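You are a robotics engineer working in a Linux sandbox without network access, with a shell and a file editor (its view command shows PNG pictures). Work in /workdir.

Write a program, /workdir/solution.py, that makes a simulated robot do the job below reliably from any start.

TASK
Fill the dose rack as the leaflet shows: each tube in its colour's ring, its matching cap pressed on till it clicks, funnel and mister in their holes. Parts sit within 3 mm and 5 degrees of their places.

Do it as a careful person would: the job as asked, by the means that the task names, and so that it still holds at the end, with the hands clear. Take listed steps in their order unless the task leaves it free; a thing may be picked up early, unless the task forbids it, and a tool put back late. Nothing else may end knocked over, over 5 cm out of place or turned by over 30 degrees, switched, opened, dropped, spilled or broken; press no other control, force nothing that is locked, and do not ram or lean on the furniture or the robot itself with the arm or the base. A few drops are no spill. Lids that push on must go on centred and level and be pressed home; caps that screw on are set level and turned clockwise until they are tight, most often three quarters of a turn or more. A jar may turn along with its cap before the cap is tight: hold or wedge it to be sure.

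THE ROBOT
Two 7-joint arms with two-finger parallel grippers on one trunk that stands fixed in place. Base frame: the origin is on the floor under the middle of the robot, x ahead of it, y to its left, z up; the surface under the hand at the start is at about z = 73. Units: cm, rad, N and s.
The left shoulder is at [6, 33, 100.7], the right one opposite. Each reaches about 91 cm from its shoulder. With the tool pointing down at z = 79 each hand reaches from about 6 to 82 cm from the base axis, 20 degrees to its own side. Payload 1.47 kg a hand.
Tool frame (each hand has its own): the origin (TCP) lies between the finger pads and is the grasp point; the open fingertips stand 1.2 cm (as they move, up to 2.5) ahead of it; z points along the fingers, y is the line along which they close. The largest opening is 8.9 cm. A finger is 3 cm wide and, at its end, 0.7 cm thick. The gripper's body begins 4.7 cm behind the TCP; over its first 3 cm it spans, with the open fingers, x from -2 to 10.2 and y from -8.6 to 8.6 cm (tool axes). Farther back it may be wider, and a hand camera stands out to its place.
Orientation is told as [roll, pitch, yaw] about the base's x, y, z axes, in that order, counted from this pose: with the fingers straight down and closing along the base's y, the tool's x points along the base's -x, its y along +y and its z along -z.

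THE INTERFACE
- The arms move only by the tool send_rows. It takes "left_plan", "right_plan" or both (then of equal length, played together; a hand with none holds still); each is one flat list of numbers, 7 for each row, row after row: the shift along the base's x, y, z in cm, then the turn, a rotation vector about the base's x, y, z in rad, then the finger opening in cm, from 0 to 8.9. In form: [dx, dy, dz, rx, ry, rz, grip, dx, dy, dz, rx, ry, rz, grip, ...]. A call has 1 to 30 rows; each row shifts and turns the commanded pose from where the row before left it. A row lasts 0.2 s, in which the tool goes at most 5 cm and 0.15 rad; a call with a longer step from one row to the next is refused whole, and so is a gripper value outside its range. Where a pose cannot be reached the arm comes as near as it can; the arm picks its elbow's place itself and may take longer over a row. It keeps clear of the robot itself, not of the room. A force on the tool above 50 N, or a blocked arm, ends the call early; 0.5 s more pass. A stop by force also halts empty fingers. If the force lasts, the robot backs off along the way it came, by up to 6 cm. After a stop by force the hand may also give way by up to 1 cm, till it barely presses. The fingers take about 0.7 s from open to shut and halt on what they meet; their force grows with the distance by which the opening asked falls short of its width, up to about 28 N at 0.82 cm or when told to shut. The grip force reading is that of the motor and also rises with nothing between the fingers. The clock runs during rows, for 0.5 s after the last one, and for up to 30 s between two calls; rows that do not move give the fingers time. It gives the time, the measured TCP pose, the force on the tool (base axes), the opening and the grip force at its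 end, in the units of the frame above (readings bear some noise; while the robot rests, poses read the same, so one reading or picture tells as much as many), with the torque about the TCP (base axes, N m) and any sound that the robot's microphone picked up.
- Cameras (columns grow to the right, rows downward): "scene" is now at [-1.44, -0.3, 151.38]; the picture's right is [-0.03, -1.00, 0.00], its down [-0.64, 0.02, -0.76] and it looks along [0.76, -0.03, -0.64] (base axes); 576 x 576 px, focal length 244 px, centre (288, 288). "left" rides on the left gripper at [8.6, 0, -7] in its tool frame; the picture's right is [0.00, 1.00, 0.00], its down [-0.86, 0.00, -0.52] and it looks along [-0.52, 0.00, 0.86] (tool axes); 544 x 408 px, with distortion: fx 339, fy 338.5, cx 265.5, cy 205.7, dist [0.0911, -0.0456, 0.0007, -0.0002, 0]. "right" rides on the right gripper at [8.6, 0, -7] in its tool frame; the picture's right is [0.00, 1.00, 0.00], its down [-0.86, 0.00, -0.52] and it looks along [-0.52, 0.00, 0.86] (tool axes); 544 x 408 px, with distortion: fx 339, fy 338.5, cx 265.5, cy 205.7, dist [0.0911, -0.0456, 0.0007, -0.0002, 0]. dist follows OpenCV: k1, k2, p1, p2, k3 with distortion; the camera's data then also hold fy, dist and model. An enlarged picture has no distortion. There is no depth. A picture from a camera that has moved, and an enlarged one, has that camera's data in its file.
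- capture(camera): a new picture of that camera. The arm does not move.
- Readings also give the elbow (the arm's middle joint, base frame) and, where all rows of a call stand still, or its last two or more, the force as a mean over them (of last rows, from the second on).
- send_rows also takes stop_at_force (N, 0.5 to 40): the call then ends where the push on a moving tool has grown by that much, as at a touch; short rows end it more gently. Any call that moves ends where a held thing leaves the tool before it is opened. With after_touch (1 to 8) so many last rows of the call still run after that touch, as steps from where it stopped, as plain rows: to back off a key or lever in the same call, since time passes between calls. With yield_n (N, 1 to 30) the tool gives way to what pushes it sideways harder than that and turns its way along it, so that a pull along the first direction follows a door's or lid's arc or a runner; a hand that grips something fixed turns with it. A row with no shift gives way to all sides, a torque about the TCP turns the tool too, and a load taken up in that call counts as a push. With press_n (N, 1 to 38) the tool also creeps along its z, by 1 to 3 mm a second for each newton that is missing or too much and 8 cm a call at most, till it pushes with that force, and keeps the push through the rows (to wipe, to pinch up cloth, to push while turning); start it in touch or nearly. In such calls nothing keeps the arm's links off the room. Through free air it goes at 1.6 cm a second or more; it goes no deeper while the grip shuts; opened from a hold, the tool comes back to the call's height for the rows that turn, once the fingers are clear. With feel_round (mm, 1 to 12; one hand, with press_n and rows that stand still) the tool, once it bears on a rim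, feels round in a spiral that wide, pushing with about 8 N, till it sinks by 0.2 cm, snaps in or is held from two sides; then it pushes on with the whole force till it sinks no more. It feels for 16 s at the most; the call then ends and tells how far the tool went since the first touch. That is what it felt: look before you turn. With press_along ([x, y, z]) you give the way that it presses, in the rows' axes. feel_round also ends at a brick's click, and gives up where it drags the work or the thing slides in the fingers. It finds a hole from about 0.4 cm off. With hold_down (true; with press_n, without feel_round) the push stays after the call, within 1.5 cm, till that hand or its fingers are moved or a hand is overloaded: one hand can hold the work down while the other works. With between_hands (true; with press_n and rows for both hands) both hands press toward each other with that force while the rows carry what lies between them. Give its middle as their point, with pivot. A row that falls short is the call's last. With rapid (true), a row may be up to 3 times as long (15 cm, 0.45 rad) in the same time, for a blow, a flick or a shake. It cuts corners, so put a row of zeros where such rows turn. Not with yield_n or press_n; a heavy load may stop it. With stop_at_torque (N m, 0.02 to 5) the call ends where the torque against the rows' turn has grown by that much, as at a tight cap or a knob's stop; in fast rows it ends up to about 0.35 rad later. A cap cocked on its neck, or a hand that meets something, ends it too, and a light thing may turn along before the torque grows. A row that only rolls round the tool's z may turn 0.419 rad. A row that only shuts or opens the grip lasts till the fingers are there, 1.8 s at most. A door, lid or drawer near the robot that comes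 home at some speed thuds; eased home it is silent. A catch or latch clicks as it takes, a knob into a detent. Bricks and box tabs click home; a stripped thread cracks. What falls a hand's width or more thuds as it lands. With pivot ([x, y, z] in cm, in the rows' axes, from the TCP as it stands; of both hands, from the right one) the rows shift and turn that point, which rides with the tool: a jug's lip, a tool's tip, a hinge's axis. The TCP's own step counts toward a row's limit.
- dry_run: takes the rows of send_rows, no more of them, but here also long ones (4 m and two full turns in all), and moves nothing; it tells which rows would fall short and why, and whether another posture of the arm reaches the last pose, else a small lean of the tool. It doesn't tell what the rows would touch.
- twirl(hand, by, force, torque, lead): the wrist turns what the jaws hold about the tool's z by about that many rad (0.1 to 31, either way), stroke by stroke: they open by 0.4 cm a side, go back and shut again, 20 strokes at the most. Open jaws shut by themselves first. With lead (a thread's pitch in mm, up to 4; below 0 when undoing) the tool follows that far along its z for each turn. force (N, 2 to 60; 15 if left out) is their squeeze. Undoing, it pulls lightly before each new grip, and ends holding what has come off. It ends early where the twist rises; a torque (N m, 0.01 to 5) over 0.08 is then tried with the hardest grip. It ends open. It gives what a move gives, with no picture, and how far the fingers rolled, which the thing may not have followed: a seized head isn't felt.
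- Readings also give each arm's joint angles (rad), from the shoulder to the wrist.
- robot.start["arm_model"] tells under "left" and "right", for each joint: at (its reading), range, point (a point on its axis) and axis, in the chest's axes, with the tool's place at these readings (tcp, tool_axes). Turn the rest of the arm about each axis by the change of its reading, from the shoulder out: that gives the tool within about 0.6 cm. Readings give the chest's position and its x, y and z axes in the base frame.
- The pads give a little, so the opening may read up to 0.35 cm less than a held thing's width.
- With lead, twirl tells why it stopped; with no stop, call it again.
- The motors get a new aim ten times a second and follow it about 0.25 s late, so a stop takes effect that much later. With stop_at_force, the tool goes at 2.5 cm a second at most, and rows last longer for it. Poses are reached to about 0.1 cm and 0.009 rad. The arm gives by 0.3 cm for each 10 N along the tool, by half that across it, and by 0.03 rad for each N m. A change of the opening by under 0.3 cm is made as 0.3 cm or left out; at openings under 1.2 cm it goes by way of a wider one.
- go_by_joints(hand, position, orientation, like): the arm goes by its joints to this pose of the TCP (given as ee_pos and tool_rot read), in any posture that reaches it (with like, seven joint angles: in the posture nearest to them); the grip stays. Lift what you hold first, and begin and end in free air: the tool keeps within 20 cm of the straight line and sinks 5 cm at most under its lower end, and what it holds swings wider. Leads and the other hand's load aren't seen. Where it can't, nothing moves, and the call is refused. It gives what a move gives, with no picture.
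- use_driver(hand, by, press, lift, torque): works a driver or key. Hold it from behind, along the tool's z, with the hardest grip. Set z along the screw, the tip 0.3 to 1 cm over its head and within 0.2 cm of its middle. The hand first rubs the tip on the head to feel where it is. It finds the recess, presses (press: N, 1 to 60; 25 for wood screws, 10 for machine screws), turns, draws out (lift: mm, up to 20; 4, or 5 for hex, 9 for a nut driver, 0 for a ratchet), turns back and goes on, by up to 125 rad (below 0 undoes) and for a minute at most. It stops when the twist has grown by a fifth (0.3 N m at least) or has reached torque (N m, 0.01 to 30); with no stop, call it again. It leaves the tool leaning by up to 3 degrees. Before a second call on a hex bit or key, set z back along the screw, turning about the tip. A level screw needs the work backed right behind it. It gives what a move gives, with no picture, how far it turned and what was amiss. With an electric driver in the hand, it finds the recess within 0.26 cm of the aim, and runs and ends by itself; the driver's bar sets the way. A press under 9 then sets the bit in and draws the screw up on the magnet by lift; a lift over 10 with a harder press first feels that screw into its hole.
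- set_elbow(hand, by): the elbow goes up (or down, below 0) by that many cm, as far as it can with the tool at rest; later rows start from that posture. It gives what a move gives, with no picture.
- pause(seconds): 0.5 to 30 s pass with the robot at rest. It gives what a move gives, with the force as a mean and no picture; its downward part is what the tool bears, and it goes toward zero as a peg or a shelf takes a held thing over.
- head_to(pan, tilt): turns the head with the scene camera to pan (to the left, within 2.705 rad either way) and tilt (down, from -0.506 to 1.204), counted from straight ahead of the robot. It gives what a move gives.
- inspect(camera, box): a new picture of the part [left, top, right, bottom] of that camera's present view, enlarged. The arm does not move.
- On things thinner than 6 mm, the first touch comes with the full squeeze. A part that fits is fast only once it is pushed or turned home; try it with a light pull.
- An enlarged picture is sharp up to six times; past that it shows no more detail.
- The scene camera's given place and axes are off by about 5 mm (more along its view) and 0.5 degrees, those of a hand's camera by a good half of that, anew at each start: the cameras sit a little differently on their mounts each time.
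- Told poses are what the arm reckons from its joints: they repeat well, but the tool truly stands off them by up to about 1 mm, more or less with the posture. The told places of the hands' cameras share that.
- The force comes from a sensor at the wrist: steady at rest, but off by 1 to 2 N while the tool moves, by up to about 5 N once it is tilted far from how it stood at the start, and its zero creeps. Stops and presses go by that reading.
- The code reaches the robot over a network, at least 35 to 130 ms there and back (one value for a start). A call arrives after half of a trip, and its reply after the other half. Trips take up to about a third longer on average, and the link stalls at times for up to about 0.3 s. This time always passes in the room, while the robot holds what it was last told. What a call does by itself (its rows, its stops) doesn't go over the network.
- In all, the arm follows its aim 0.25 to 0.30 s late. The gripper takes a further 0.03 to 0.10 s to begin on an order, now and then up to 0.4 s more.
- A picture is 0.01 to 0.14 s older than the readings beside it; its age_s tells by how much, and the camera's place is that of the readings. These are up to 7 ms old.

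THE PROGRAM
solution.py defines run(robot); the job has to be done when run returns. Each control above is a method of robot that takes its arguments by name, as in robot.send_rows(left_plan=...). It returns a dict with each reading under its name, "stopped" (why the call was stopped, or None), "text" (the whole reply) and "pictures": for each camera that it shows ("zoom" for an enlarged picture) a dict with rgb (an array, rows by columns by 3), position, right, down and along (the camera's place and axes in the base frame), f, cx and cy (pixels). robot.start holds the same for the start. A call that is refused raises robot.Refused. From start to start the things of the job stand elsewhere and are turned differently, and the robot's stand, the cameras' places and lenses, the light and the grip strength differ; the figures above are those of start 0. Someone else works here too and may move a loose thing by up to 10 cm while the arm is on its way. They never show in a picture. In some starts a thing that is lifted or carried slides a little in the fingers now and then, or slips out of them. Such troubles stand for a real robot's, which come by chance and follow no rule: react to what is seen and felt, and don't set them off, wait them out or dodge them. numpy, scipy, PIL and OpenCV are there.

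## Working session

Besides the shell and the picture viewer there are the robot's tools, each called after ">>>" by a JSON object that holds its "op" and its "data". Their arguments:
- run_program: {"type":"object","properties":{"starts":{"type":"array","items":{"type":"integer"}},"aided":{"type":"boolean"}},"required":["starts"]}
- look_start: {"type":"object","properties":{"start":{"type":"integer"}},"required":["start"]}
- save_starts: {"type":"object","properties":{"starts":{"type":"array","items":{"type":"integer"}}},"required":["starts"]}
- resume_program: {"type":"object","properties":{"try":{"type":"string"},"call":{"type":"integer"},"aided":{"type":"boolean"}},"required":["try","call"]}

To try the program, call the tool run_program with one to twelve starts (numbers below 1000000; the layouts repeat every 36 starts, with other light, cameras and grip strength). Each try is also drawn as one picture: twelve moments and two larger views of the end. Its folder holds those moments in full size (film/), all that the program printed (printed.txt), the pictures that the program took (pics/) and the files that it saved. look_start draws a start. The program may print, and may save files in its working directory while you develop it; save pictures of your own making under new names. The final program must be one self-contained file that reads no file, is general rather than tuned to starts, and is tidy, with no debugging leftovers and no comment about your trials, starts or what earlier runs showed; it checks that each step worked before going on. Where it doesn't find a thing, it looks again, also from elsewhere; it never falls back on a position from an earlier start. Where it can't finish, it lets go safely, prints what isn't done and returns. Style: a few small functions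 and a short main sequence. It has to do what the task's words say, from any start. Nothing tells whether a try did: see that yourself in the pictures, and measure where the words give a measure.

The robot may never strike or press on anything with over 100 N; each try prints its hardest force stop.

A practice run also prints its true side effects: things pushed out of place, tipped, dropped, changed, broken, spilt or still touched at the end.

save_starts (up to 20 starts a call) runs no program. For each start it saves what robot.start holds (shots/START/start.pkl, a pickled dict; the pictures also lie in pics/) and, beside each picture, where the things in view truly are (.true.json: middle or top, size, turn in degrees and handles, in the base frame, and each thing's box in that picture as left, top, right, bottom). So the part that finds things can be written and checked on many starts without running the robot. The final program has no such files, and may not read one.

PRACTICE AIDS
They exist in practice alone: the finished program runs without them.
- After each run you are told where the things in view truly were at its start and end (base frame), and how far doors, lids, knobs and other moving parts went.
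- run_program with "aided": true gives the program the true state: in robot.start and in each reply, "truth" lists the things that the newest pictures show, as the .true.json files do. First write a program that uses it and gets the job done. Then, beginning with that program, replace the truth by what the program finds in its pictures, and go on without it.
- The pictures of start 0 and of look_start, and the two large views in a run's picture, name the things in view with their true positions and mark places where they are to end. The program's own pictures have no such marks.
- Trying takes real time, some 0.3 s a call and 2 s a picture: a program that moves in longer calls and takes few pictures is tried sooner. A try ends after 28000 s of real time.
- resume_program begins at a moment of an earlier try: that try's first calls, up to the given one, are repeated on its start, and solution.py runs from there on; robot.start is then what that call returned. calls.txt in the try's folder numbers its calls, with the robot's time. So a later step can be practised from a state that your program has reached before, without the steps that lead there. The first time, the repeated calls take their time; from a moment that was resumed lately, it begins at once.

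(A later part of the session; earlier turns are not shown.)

```bash
cd /workdir; cat > /tmp/a.py <<'E'
import pickle,numpy as np,cv2
rows=[]
for s in (38,41,43):
    L,st=pickle.load(open(f'runs/007_start{s}/survey.pkl','rb'))
    print([(p['f'],p['cx'],p['cy']) for p in L],L[0]['position'],st['left_joint angles'],st['left_elbow'],st['right_joint angles'],st['right_elbow'])
    rows.append(np.hstack([p['rgb'] for p in L[:3]]))
cv2.imwrite('mine/m.png',np.vstack(rows)[...,::-1])
E
python3 /tmp/a.py
```

```text
[(1194.1, 781.7, 288.0), (1194.1, 288.0, 288.0), (1194.1, -205.7, 288.0), (290.2, 288.0, 288.0)] [ -2.15   0.   150.11] [0.206, -0.871, -0.632, 2.4, -0.466, 1.513, -1.545] [-12.59, 40.12, 122.79] [0.401, -0.998, -0.716, 2.388, -0.588, 1.609, -1.405] [-13.28, -45.0, 119.9]
[(1168.9, 781.7, 288.0), (1168.9, 288.0, 288.0), (1168.9, -205.7, 288.0), (284.1, 288.0, 288.0)] [ -2.15  -0.   150.12] [0.611, 1.597, -2.429, 2.293, 0.939, 2.196, 3.061] [32.1, 19.01, 103.9] [-2.532, -1.592, 0.716, 2.288, 0.934, 2.194, 3.063] [32.1, -19.0, 104.0]
[(941.6, 781.7, 288.0), (941.6, 288.0, 288.0), (941.6, -205.7, 288.0), (228.9, 288.0, 288.0)] [-2.1600e+00  1.0000e-02  1.5011e+02] [-2.527, -1.599, 0.709, 2.299, 0.937, 2.194, 3.06] [32.0, 18.78, 103.9] [-0.211, -0.716, -0.37, 2.424, -0.239, 1.403, -1.796] [-9.6, -31.6, 126.0]
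```

View /workdir/mine/m.png

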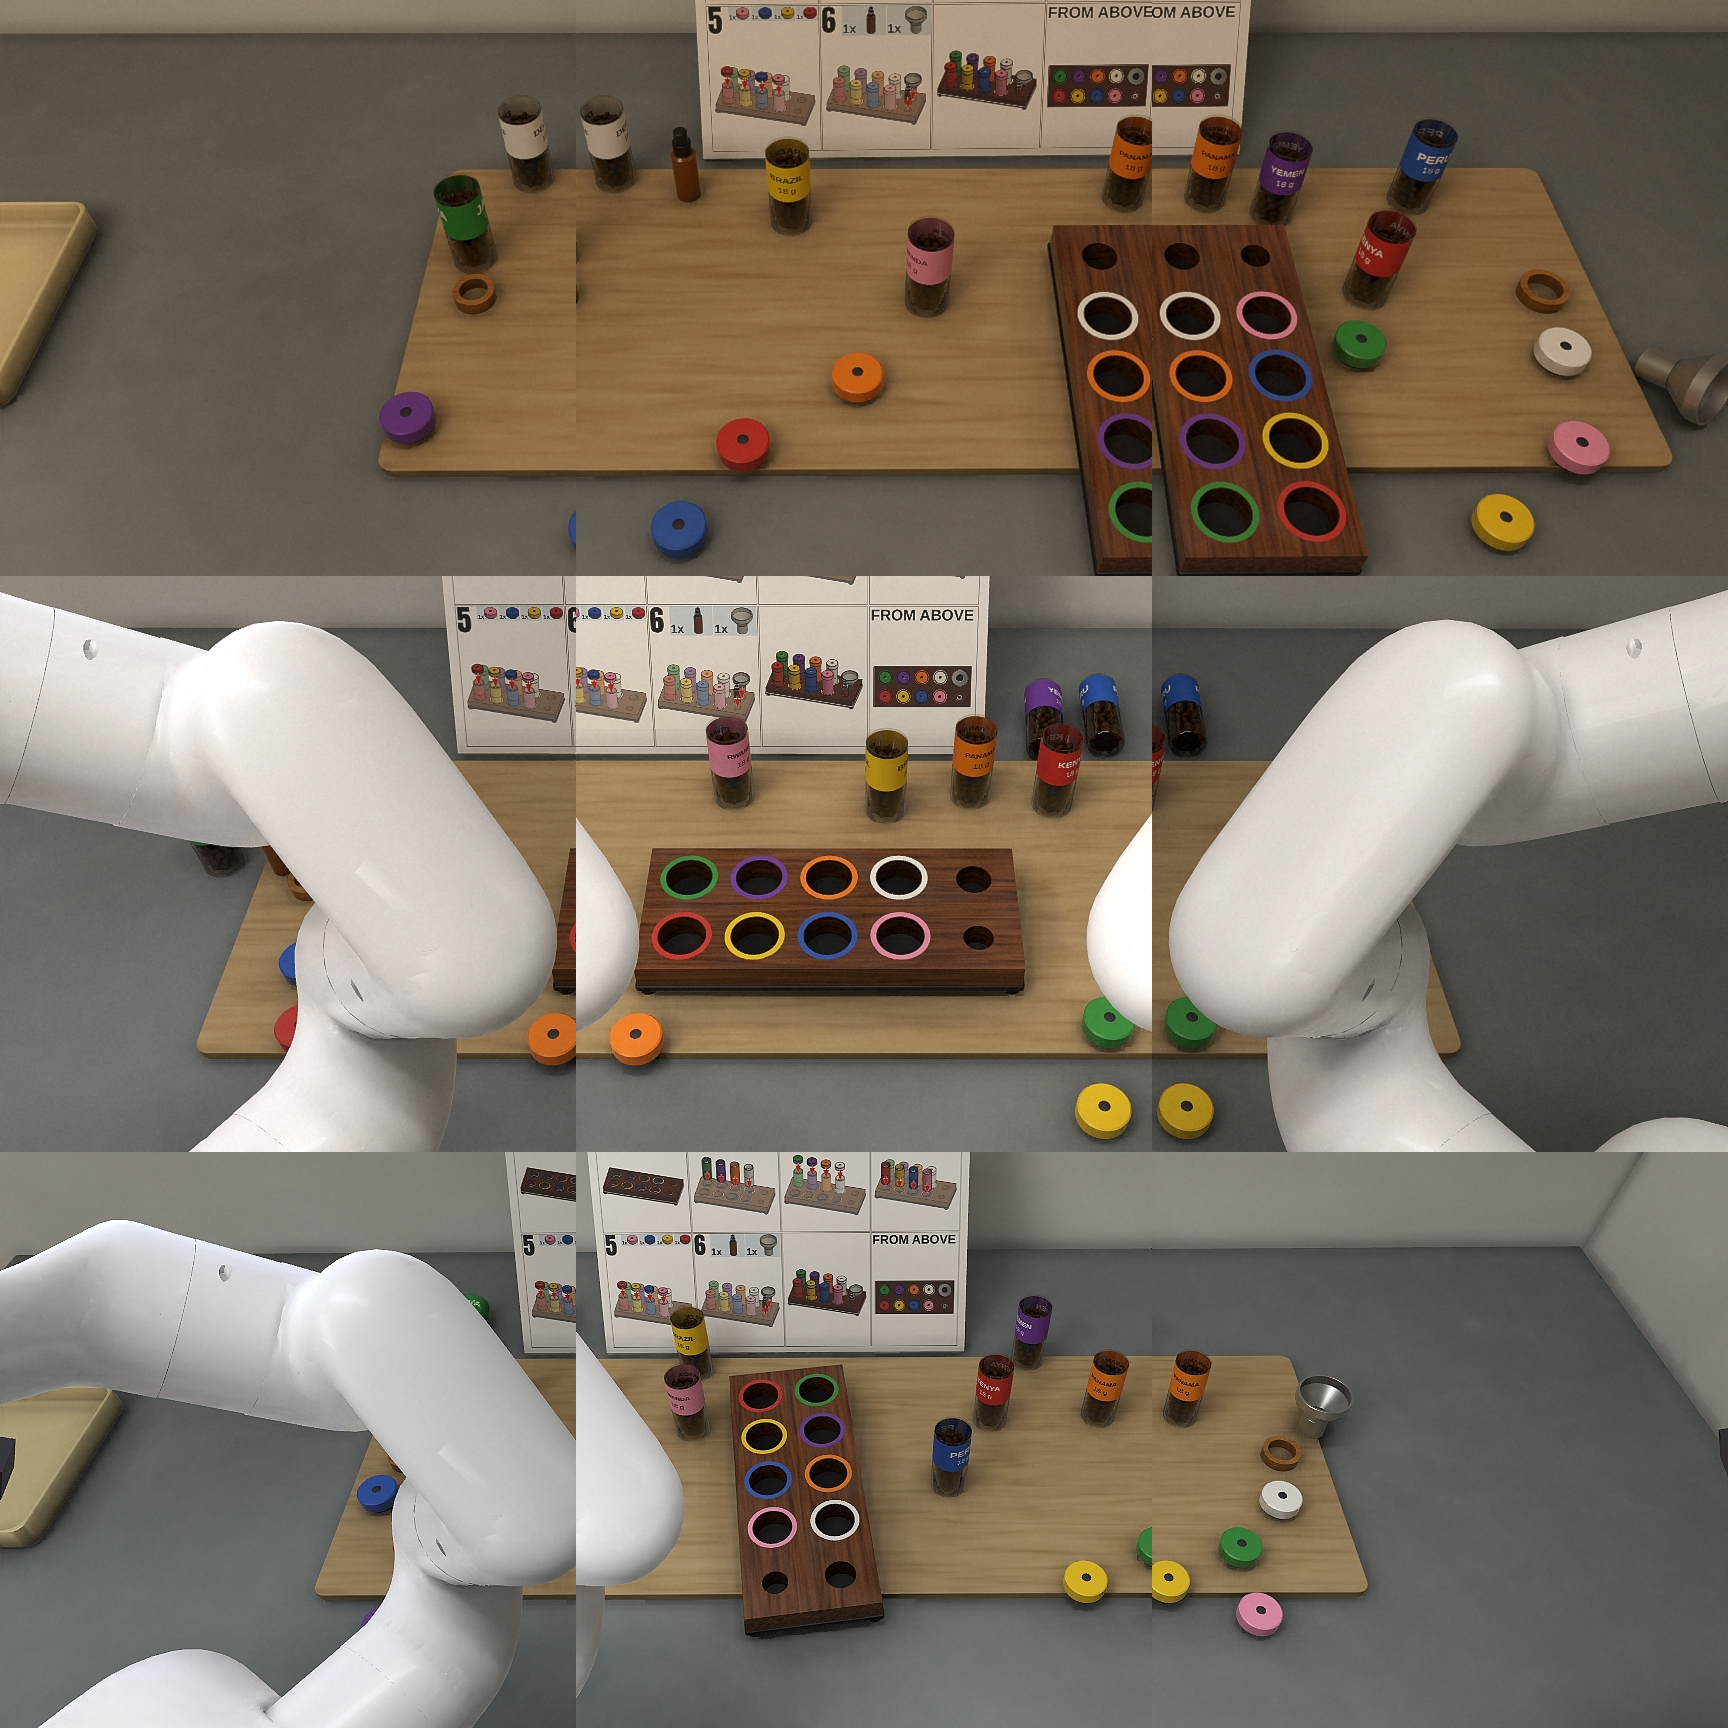

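```bash
cd /workdir
cat > /tmp/a.py <<'E'
import pickle,numpy as np
for s in range(0,36):
    d=pickle.load(open(f'shots/{s}/start.pkl','rb'))
    if s<14 or s%5==0: print(s,*[(np.round(d[h+'_ee_pos']).astype(int).tolist(),round(d[h+'_tool_rot'][2],1),np.round(d[h+'_joint angles'],1).tolist(),round(d[h+'_elbow'][2])) for h in('left','right')])
P=np.array([[*pickle.load(open(f'shots/{s}/start.pkl','rb'))[h+'_ee_pos']] for s in range(36) for h in('left','right')]);print(P.min(0),P.max(0),abs(P[:,1]).min())
E
python3 /tmp/a.py
```

```text
0 ([36, 16, 109], 0.0, [1.1, -0.5, -0.4, 2.1, -0.2, 1.5, -2.4], 129) ([42, -19, 106], -0.0, [1.4, -0.5, -0.8, 2.1, -0.4, 1.4, -2.4], 128)
1 ([39, 25, 106], 0.0, [1.4, -0.8, -0.8, 2.2, -0.5, 1.6, -2.3], 124) ([39, -56, 108], 0.0, [-0.8, -0.3, 0.2, 2.0, 0.0, 1.4, 2.5], 130)
2 ([43, 16, 106], 0.0, [0.7, -0.2, -0.2, 2.0, -0.1, 1.4, -2.7], 130) ([41, -22, 106], 0.0, [1.4, -0.6, -0.8, 2.1, -0.4, 1.5, -2.4], 127)
3 ([41, 21, 106], 0.0, [0.7, -0.4, -0.3, 2.1, -0.1, 1.4, -2.7], 130) ([42, -19, 102], 0.0, [1.4, -0.5, -0.9, 2.2, -0.4, 1.3, -2.4], 128)
4 ([49, 22, 100], 0.0, [1.7, -0.4, -1.2, 2.0, -0.4, 1.3, -2.5], 128) ([43, -18, 105], -0.0, [1.5, -0.5, -0.9, 2.1, -0.4, 1.4, -2.4], 128)
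5 ([41, 21, 105], 0.0, [1.5, -0.7, -0.8, 2.1, -0.5, 1.5, -2.4], 126) ([49, -61, 103], 0.0, [-0.2, 0.1, -0.5, 1.7, 0.1, 1.3, 2.5], 129)
6 ([41, 22, 107], 0.0, [1.5, -0.7, -0.8, 2.1, -0.5, 1.5, -2.4], 126) ([38, -10, 110], 0.0, [0.8, -0.3, -0.2, 2.0, -0.0, 1.5, -2.5], 130)
7 ([42, 37, 101], 0.0, [1.0, -0.7, -0.9, 2.3, -0.5, 1.4, -2.8], 126) ([50, -4, 104], 0.0, [0.2, 0.2, 0.4, 1.6, -0.1, 1.4, -2.5], 129)
8 ([42, 20, 108], -0.0, [0.7, -0.3, -0.3, 2.0, -0.1, 1.4, -2.7], 130) ([42, -18, 101], 0.0, [1.4, -0.5, -0.9, 2.2, -0.4, 1.3, -2.4], 128)
9 ([46, 24, 102], -0.0, [1.3, -0.4, -1.0, 2.1, -0.4, 1.3, -2.6], 128) ([46, -66, 103], 0.0, [-0.2, 0.1, -0.5, 1.7, 0.1, 1.3, 2.4], 129)
10 ([41, 22, 110], 0.0, [0.9, -0.4, -0.5, 2.0, -0.2, 1.5, -2.6], 129) ([51, -22, 100], 0.0, [-1.3, 0.5, 1.8, 2.0, -0.5, 1.3, -2.5], 126)
11 ([40, 23, 108], 0.0, [0.6, -0.4, -0.3, 2.1, -0.1, 1.5, -2.7], 129) ([44, -15, 100], -0.0, [1.5, -0.3, -0.9, 2.1, -0.3, 1.2, -2.5], 129)
12 ([41, 21, 105], 0.0, [1.5, -0.7, -0.8, 2.1, -0.5, 1.5, -2.4], 126) ([49, -9, 107], 0.0, [0.3, 0.0, 0.2, 1.7, -0.0, 1.4, -2.6], 130)
13 ([41, 21, 106], 0.0, [0.7, -0.4, -0.3, 2.1, -0.1, 1.4, -2.7], 130) ([44, -13, 104], 0.0, [1.0, -0.2, -0.5, 2.0, -0.1, 1.3, -2.6], 130)
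15 ([43, 17, 104], 0.0, [1.3, -0.4, -0.7, 2.1, -0.3, 1.3, -2.5], 129) ([46, -65, 110], -0.0, [-0.3, 0.2, -0.4, 1.5, 0.1, 1.5, 2.4], 129)
20 ([43, 23, 105], 0.0, [1.3, -0.5, -0.8, 2.1, -0.4, 1.4, -2.5], 128) ([45, -12, 101], 0.0, [0.6, -0.1, -0.1, 2.0, -0.0, 1.2, -2.6], 130)
25 ([42, 19, 107], 0.0, [0.7, -0.3, -0.3, 2.0, -0.1, 1.4, -2.7], 130) ([43, -17, 105], 0.0, [1.5, -0.5, -0.9, 2.1, -0.3, 1.4, -2.4], 128)
30 ([44, 26, 105], 0.0, [1.2, -0.5, -0.8, 2.1, -0.4, 1.4, -2.6], 128) ([44, -14, 103], 0.0, [1.5, -0.3, -0.9, 2.0, -0.2, 1.3, -2.5], 130)
35 ([44, 23, 104], 0.0, [1.3, -0.5, -0.8, 2.1, -0.3, 1.4, -2.6], 129) ([35, -18, 110], 0.0, [1.1, -0.6, -0.4, 2.1, -0.2, 1.5, -2.4], 128)
[ 25.07 -65.98  99.32] [ 56.72  68.26 110.16] 1.04
```

```bash
cd /workdir
mkdir -p src; cat > src/10_motion.py <<'E'
# ---------------------------------------------------------------- geometry

def unit(v):
    return v / np.maximum(np.linalg.norm(v, axis=-1, keepdims=True), 1e-9)


def turn(rotvec):
    return Rotation.from_rotvec(rotvec).as_matrix()


def wrap(angle):
    return (angle + np.pi) % (2 * np.pi) - np.pi


def frame(position, rotation=np.eye(3)):
    pose = np.eye(4)
    pose[:3, :3], pose[:3, 3] = rotation, position
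    return pose


def axis_frame(foot, axis):
    """A frame with its z along the axis and its y level."""
    level = np.cross(UP, axis)
    y = unit(level if np.linalg.norm(level) > 1e-6 else np.array([0., 1, 0]))
    return frame(foot, np.column_stack([np.cross(y, axis), y, axis]))


def apply(pose, points):
    return np.asarray(points) @ pose[:3, :3].T + pose[:3, 3]


def shifted(pose, by):
    return frame(pose[:3, 3] + by, pose[:3, :3])


def angle_between(a, b):
    return np.arccos(np.clip(np.sum(a * b, axis=-1), -1, 1))


def swing(a, b):
    """The rotation vector of the smallest turn from direction a to b."""
    return unit(np.cross(a, b)) * angle_between(a, b)[..., None]


def box_points(xs, ys, zs, step=100.):
    """Points on the faces of a box; by default only its corners."""
    ticks = [np.linspace(a, b, int(np.ceil(abs(b - a) / step)) + 1) for a, b in (xs, ys, zs)]
    grid = np.stack(np.meshgrid(*ticks), -1).reshape(-1, 3)
    return grid[((grid == grid.min(0)) | (grid == grid.max(0))).any(1)]


def circle(radius, z, count):
    a = (np.arange(count) + .5) * 2 * np.pi / count
    return np.column_stack([radius * np.cos(a), radius * np.sin(a), np.full(count, float(z))])


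# ---------------------------------------------------------------- arms

def tool_frame(position, lean, yaw):
    """The tool turned by yaw from the fingers-down pose, then leant by a rotation vector."""
    return frame(position, turn(lean) @ turn(yaw * UP) @ FINGERS_DOWN)


def lean_and_yaw(pose):
    lean = swing(-UP, pose[:3, 2])
    y = turn(-lean) @ pose[:3, 1]
    return lean, np.arctan2(-y[0], y[1])


def fingertip(opening):
    """How far the fingertips stand ahead of the TCP."""
    return np.interp(opening, [2.2, 3.6, 4.6, 5.5, 7, 8.9], [2.5, 2.44, 2.35, 2.2, 1.9, 1.25])


class Arm:
    """One arm, moved in straight lines with the wrist kept off its end stop."""

    def __init__(self, robot, readings, side):
        self.robot, self.readings, self.side = robot, readings, side
        self.sign = 1 if side == "left" else -1
        self.shoulder = SHOULDER * [1, self.sign, 1]
        self.grip = min(self.opening, WIDE)
        self.sounds = ""

    @property
    def pose(self):
        angles = self.readings[self.side + "_tool_rot"]
        rotation = Rotation.from_euler("xyz", angles).as_matrix() @ FINGERS_DOWN
        return frame(self.readings[self.side + "_ee_pos"], rotation)

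    @property
    def opening(self):
        return self.readings[self.side + "_opening"]

    @property
    def force(self):
        return np.array(self.readings[self.side + "_ft_force"])

    def bearing(self, position):
        away = position - self.shoulder
        return np.arctan2(away[..., 1], away[..., 0])

    def wound_yaw(self, pose):
        """The yaw of a pose, counted so that the wrist gets there without passing its stop."""
        middle = self.bearing(pose[:3, 3]) + np.pi
        return middle + wrap(lean_and_yaw(pose)[1] - middle)

    def present_yaw(self):
        joint = self.readings[self.side + "_joint angles"][6]
        rough = self.bearing(self.pose[:3, 3]) + np.pi + self.sign * joint
        return rough + wrap(lean_and_yaw(self.pose)[1] - rough)

    def rows(self, poses, speed, unwind):
        """Rows through the poses, each leg eased in and out; the wrist unwinds on leg `unwind`."""
        last, yaw, rows = self.pose, self.present_yaw(), []
        for leg, goal in enumerate(poses):
            lean, goal_yaw = lean_and_yaw(goal)
            goal_yaw = self.wound_yaw(goal) if leg == unwind else yaw + wrap(goal_yaw - yaw)
            a, b = np.r_[last[:3, 3], lean_and_yaw(last)[0], yaw], np.r_[goal[:3, 3], lean, goal_yaw]
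            angle = np.linalg.norm((b - a)[3:6]) * 1.15 + abs(b[6] - a[6])
            count = int(max(np.linalg.norm((b - a)[:3]) / speed, angle / .145)) + 1
            steps = np.r_[.5, np.ones(count - 1), .5] if count > 1 else np.ones(1)
            for share in np.cumsum(steps) / steps.sum():
                v = a + share * (b - a)
                pose = tool_frame(v[:3], v[3:6], v[6])
                rotvec = Rotation.from_matrix(pose[:3, :3] @ last[:3, :3].T).as_rotvec()
                rows.append([*(pose - last)[:3, 3], *rotvec, self.grip])
                last = pose
            yaw = goal_yaw
        return np.array(rows)

    def send(self, rows, **options):
        """Plays rows; gives the reason for a stop, or None."""
        self.sounds = ""
        for first in range(0, len(rows), 30):
            plan = {self.side + "_plan": np.ravel(rows[first:first + 30]).tolist()}
            reply = self.robot.send_rows(**plan, **options)
            self.readings.update(reply)
            self.sounds += reply.get("heard") or ""
            if reply["stopped"]:
                return reply["stopped"]
        return None

    def move(self, *poses, speed=4.5, unwind=None, **options):
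        return self.send(self.rows(poses, speed, unwind), **options)

    def set_grip(self, opening):
        self.grip = opening
        self.send([[0, 0, 0, 0, 0, 0, opening]])

    def park_pose(self):
        position = PARK * [1, self.sign, 1]
        wound = self.present_yaw() - self.bearing(self.pose[:3, 3])
        return tool_frame(position, np.zeros(3), self.bearing(position) + np.clip(wound, 1.4, 4.9))

E
cat > /tmp/head.py <<'E'
import cv2, pickle
import numpy as np
from scipy.spatial.transform import Rotation
UP=np.array([0.,0,1]); FINGERS_DOWN=np.diag([-1.,1,-1]); SHOULDER=np.array([6,33,100.7]); WIDE=8.9; PARK=np.array([32.,54,102])
E
cat /tmp/head.py src/10_motion.py > solution.py; cat >> solution.py <<'E'
def run(robot):
    st=dict(robot.start)
    for s in('left','right'):
        a=Arm(robot,st,s); a.move(a.park_pose(),unwind=0)
    st.update(robot.head_to(pan=0,tilt=.87))
    f=robot.start['pictures']['scene']['f']; n=int(.6*f); x0=288-3*n//2; y0=288-n//2
    L=[robot.inspect(camera='scene',box=[x0+i*n,y0,x0+i*n+n,y0+n])['pictures']['zoom'] for i in range(3)]
    pickle.dump((L,{k:v for k,v in st.items() if k!='pictures'}),open('survey.pkl','wb'))
E
python3 - <<'E'
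import pickle
for s in range(36,48):
    L,st=pickle.load(open(f'/workdir/runs/007_start{s}/survey.pkl','rb')); print(s,round(L[3]['f']),st['left_joint angles'][6],st['right_joint angles'][6],end=' | ')
E
```

```text
36 246 -1.719 -1.412 | 37 253 -1.52 -1.716 | 38 290 -1.545 -1.405 | 39 233 -1.721 -1.597 | 40 220 -1.686 3.061 | 41 284 3.061 3.063 | 42 281 3.061 -1.672 | 43 229 3.06 -1.796 | 44 236 -1.518 -1.571 | 45 253 -1.714 -1.386 | 46 247 -1.726 -1.552 | 47 294 -1.347 -1.827 | 
```

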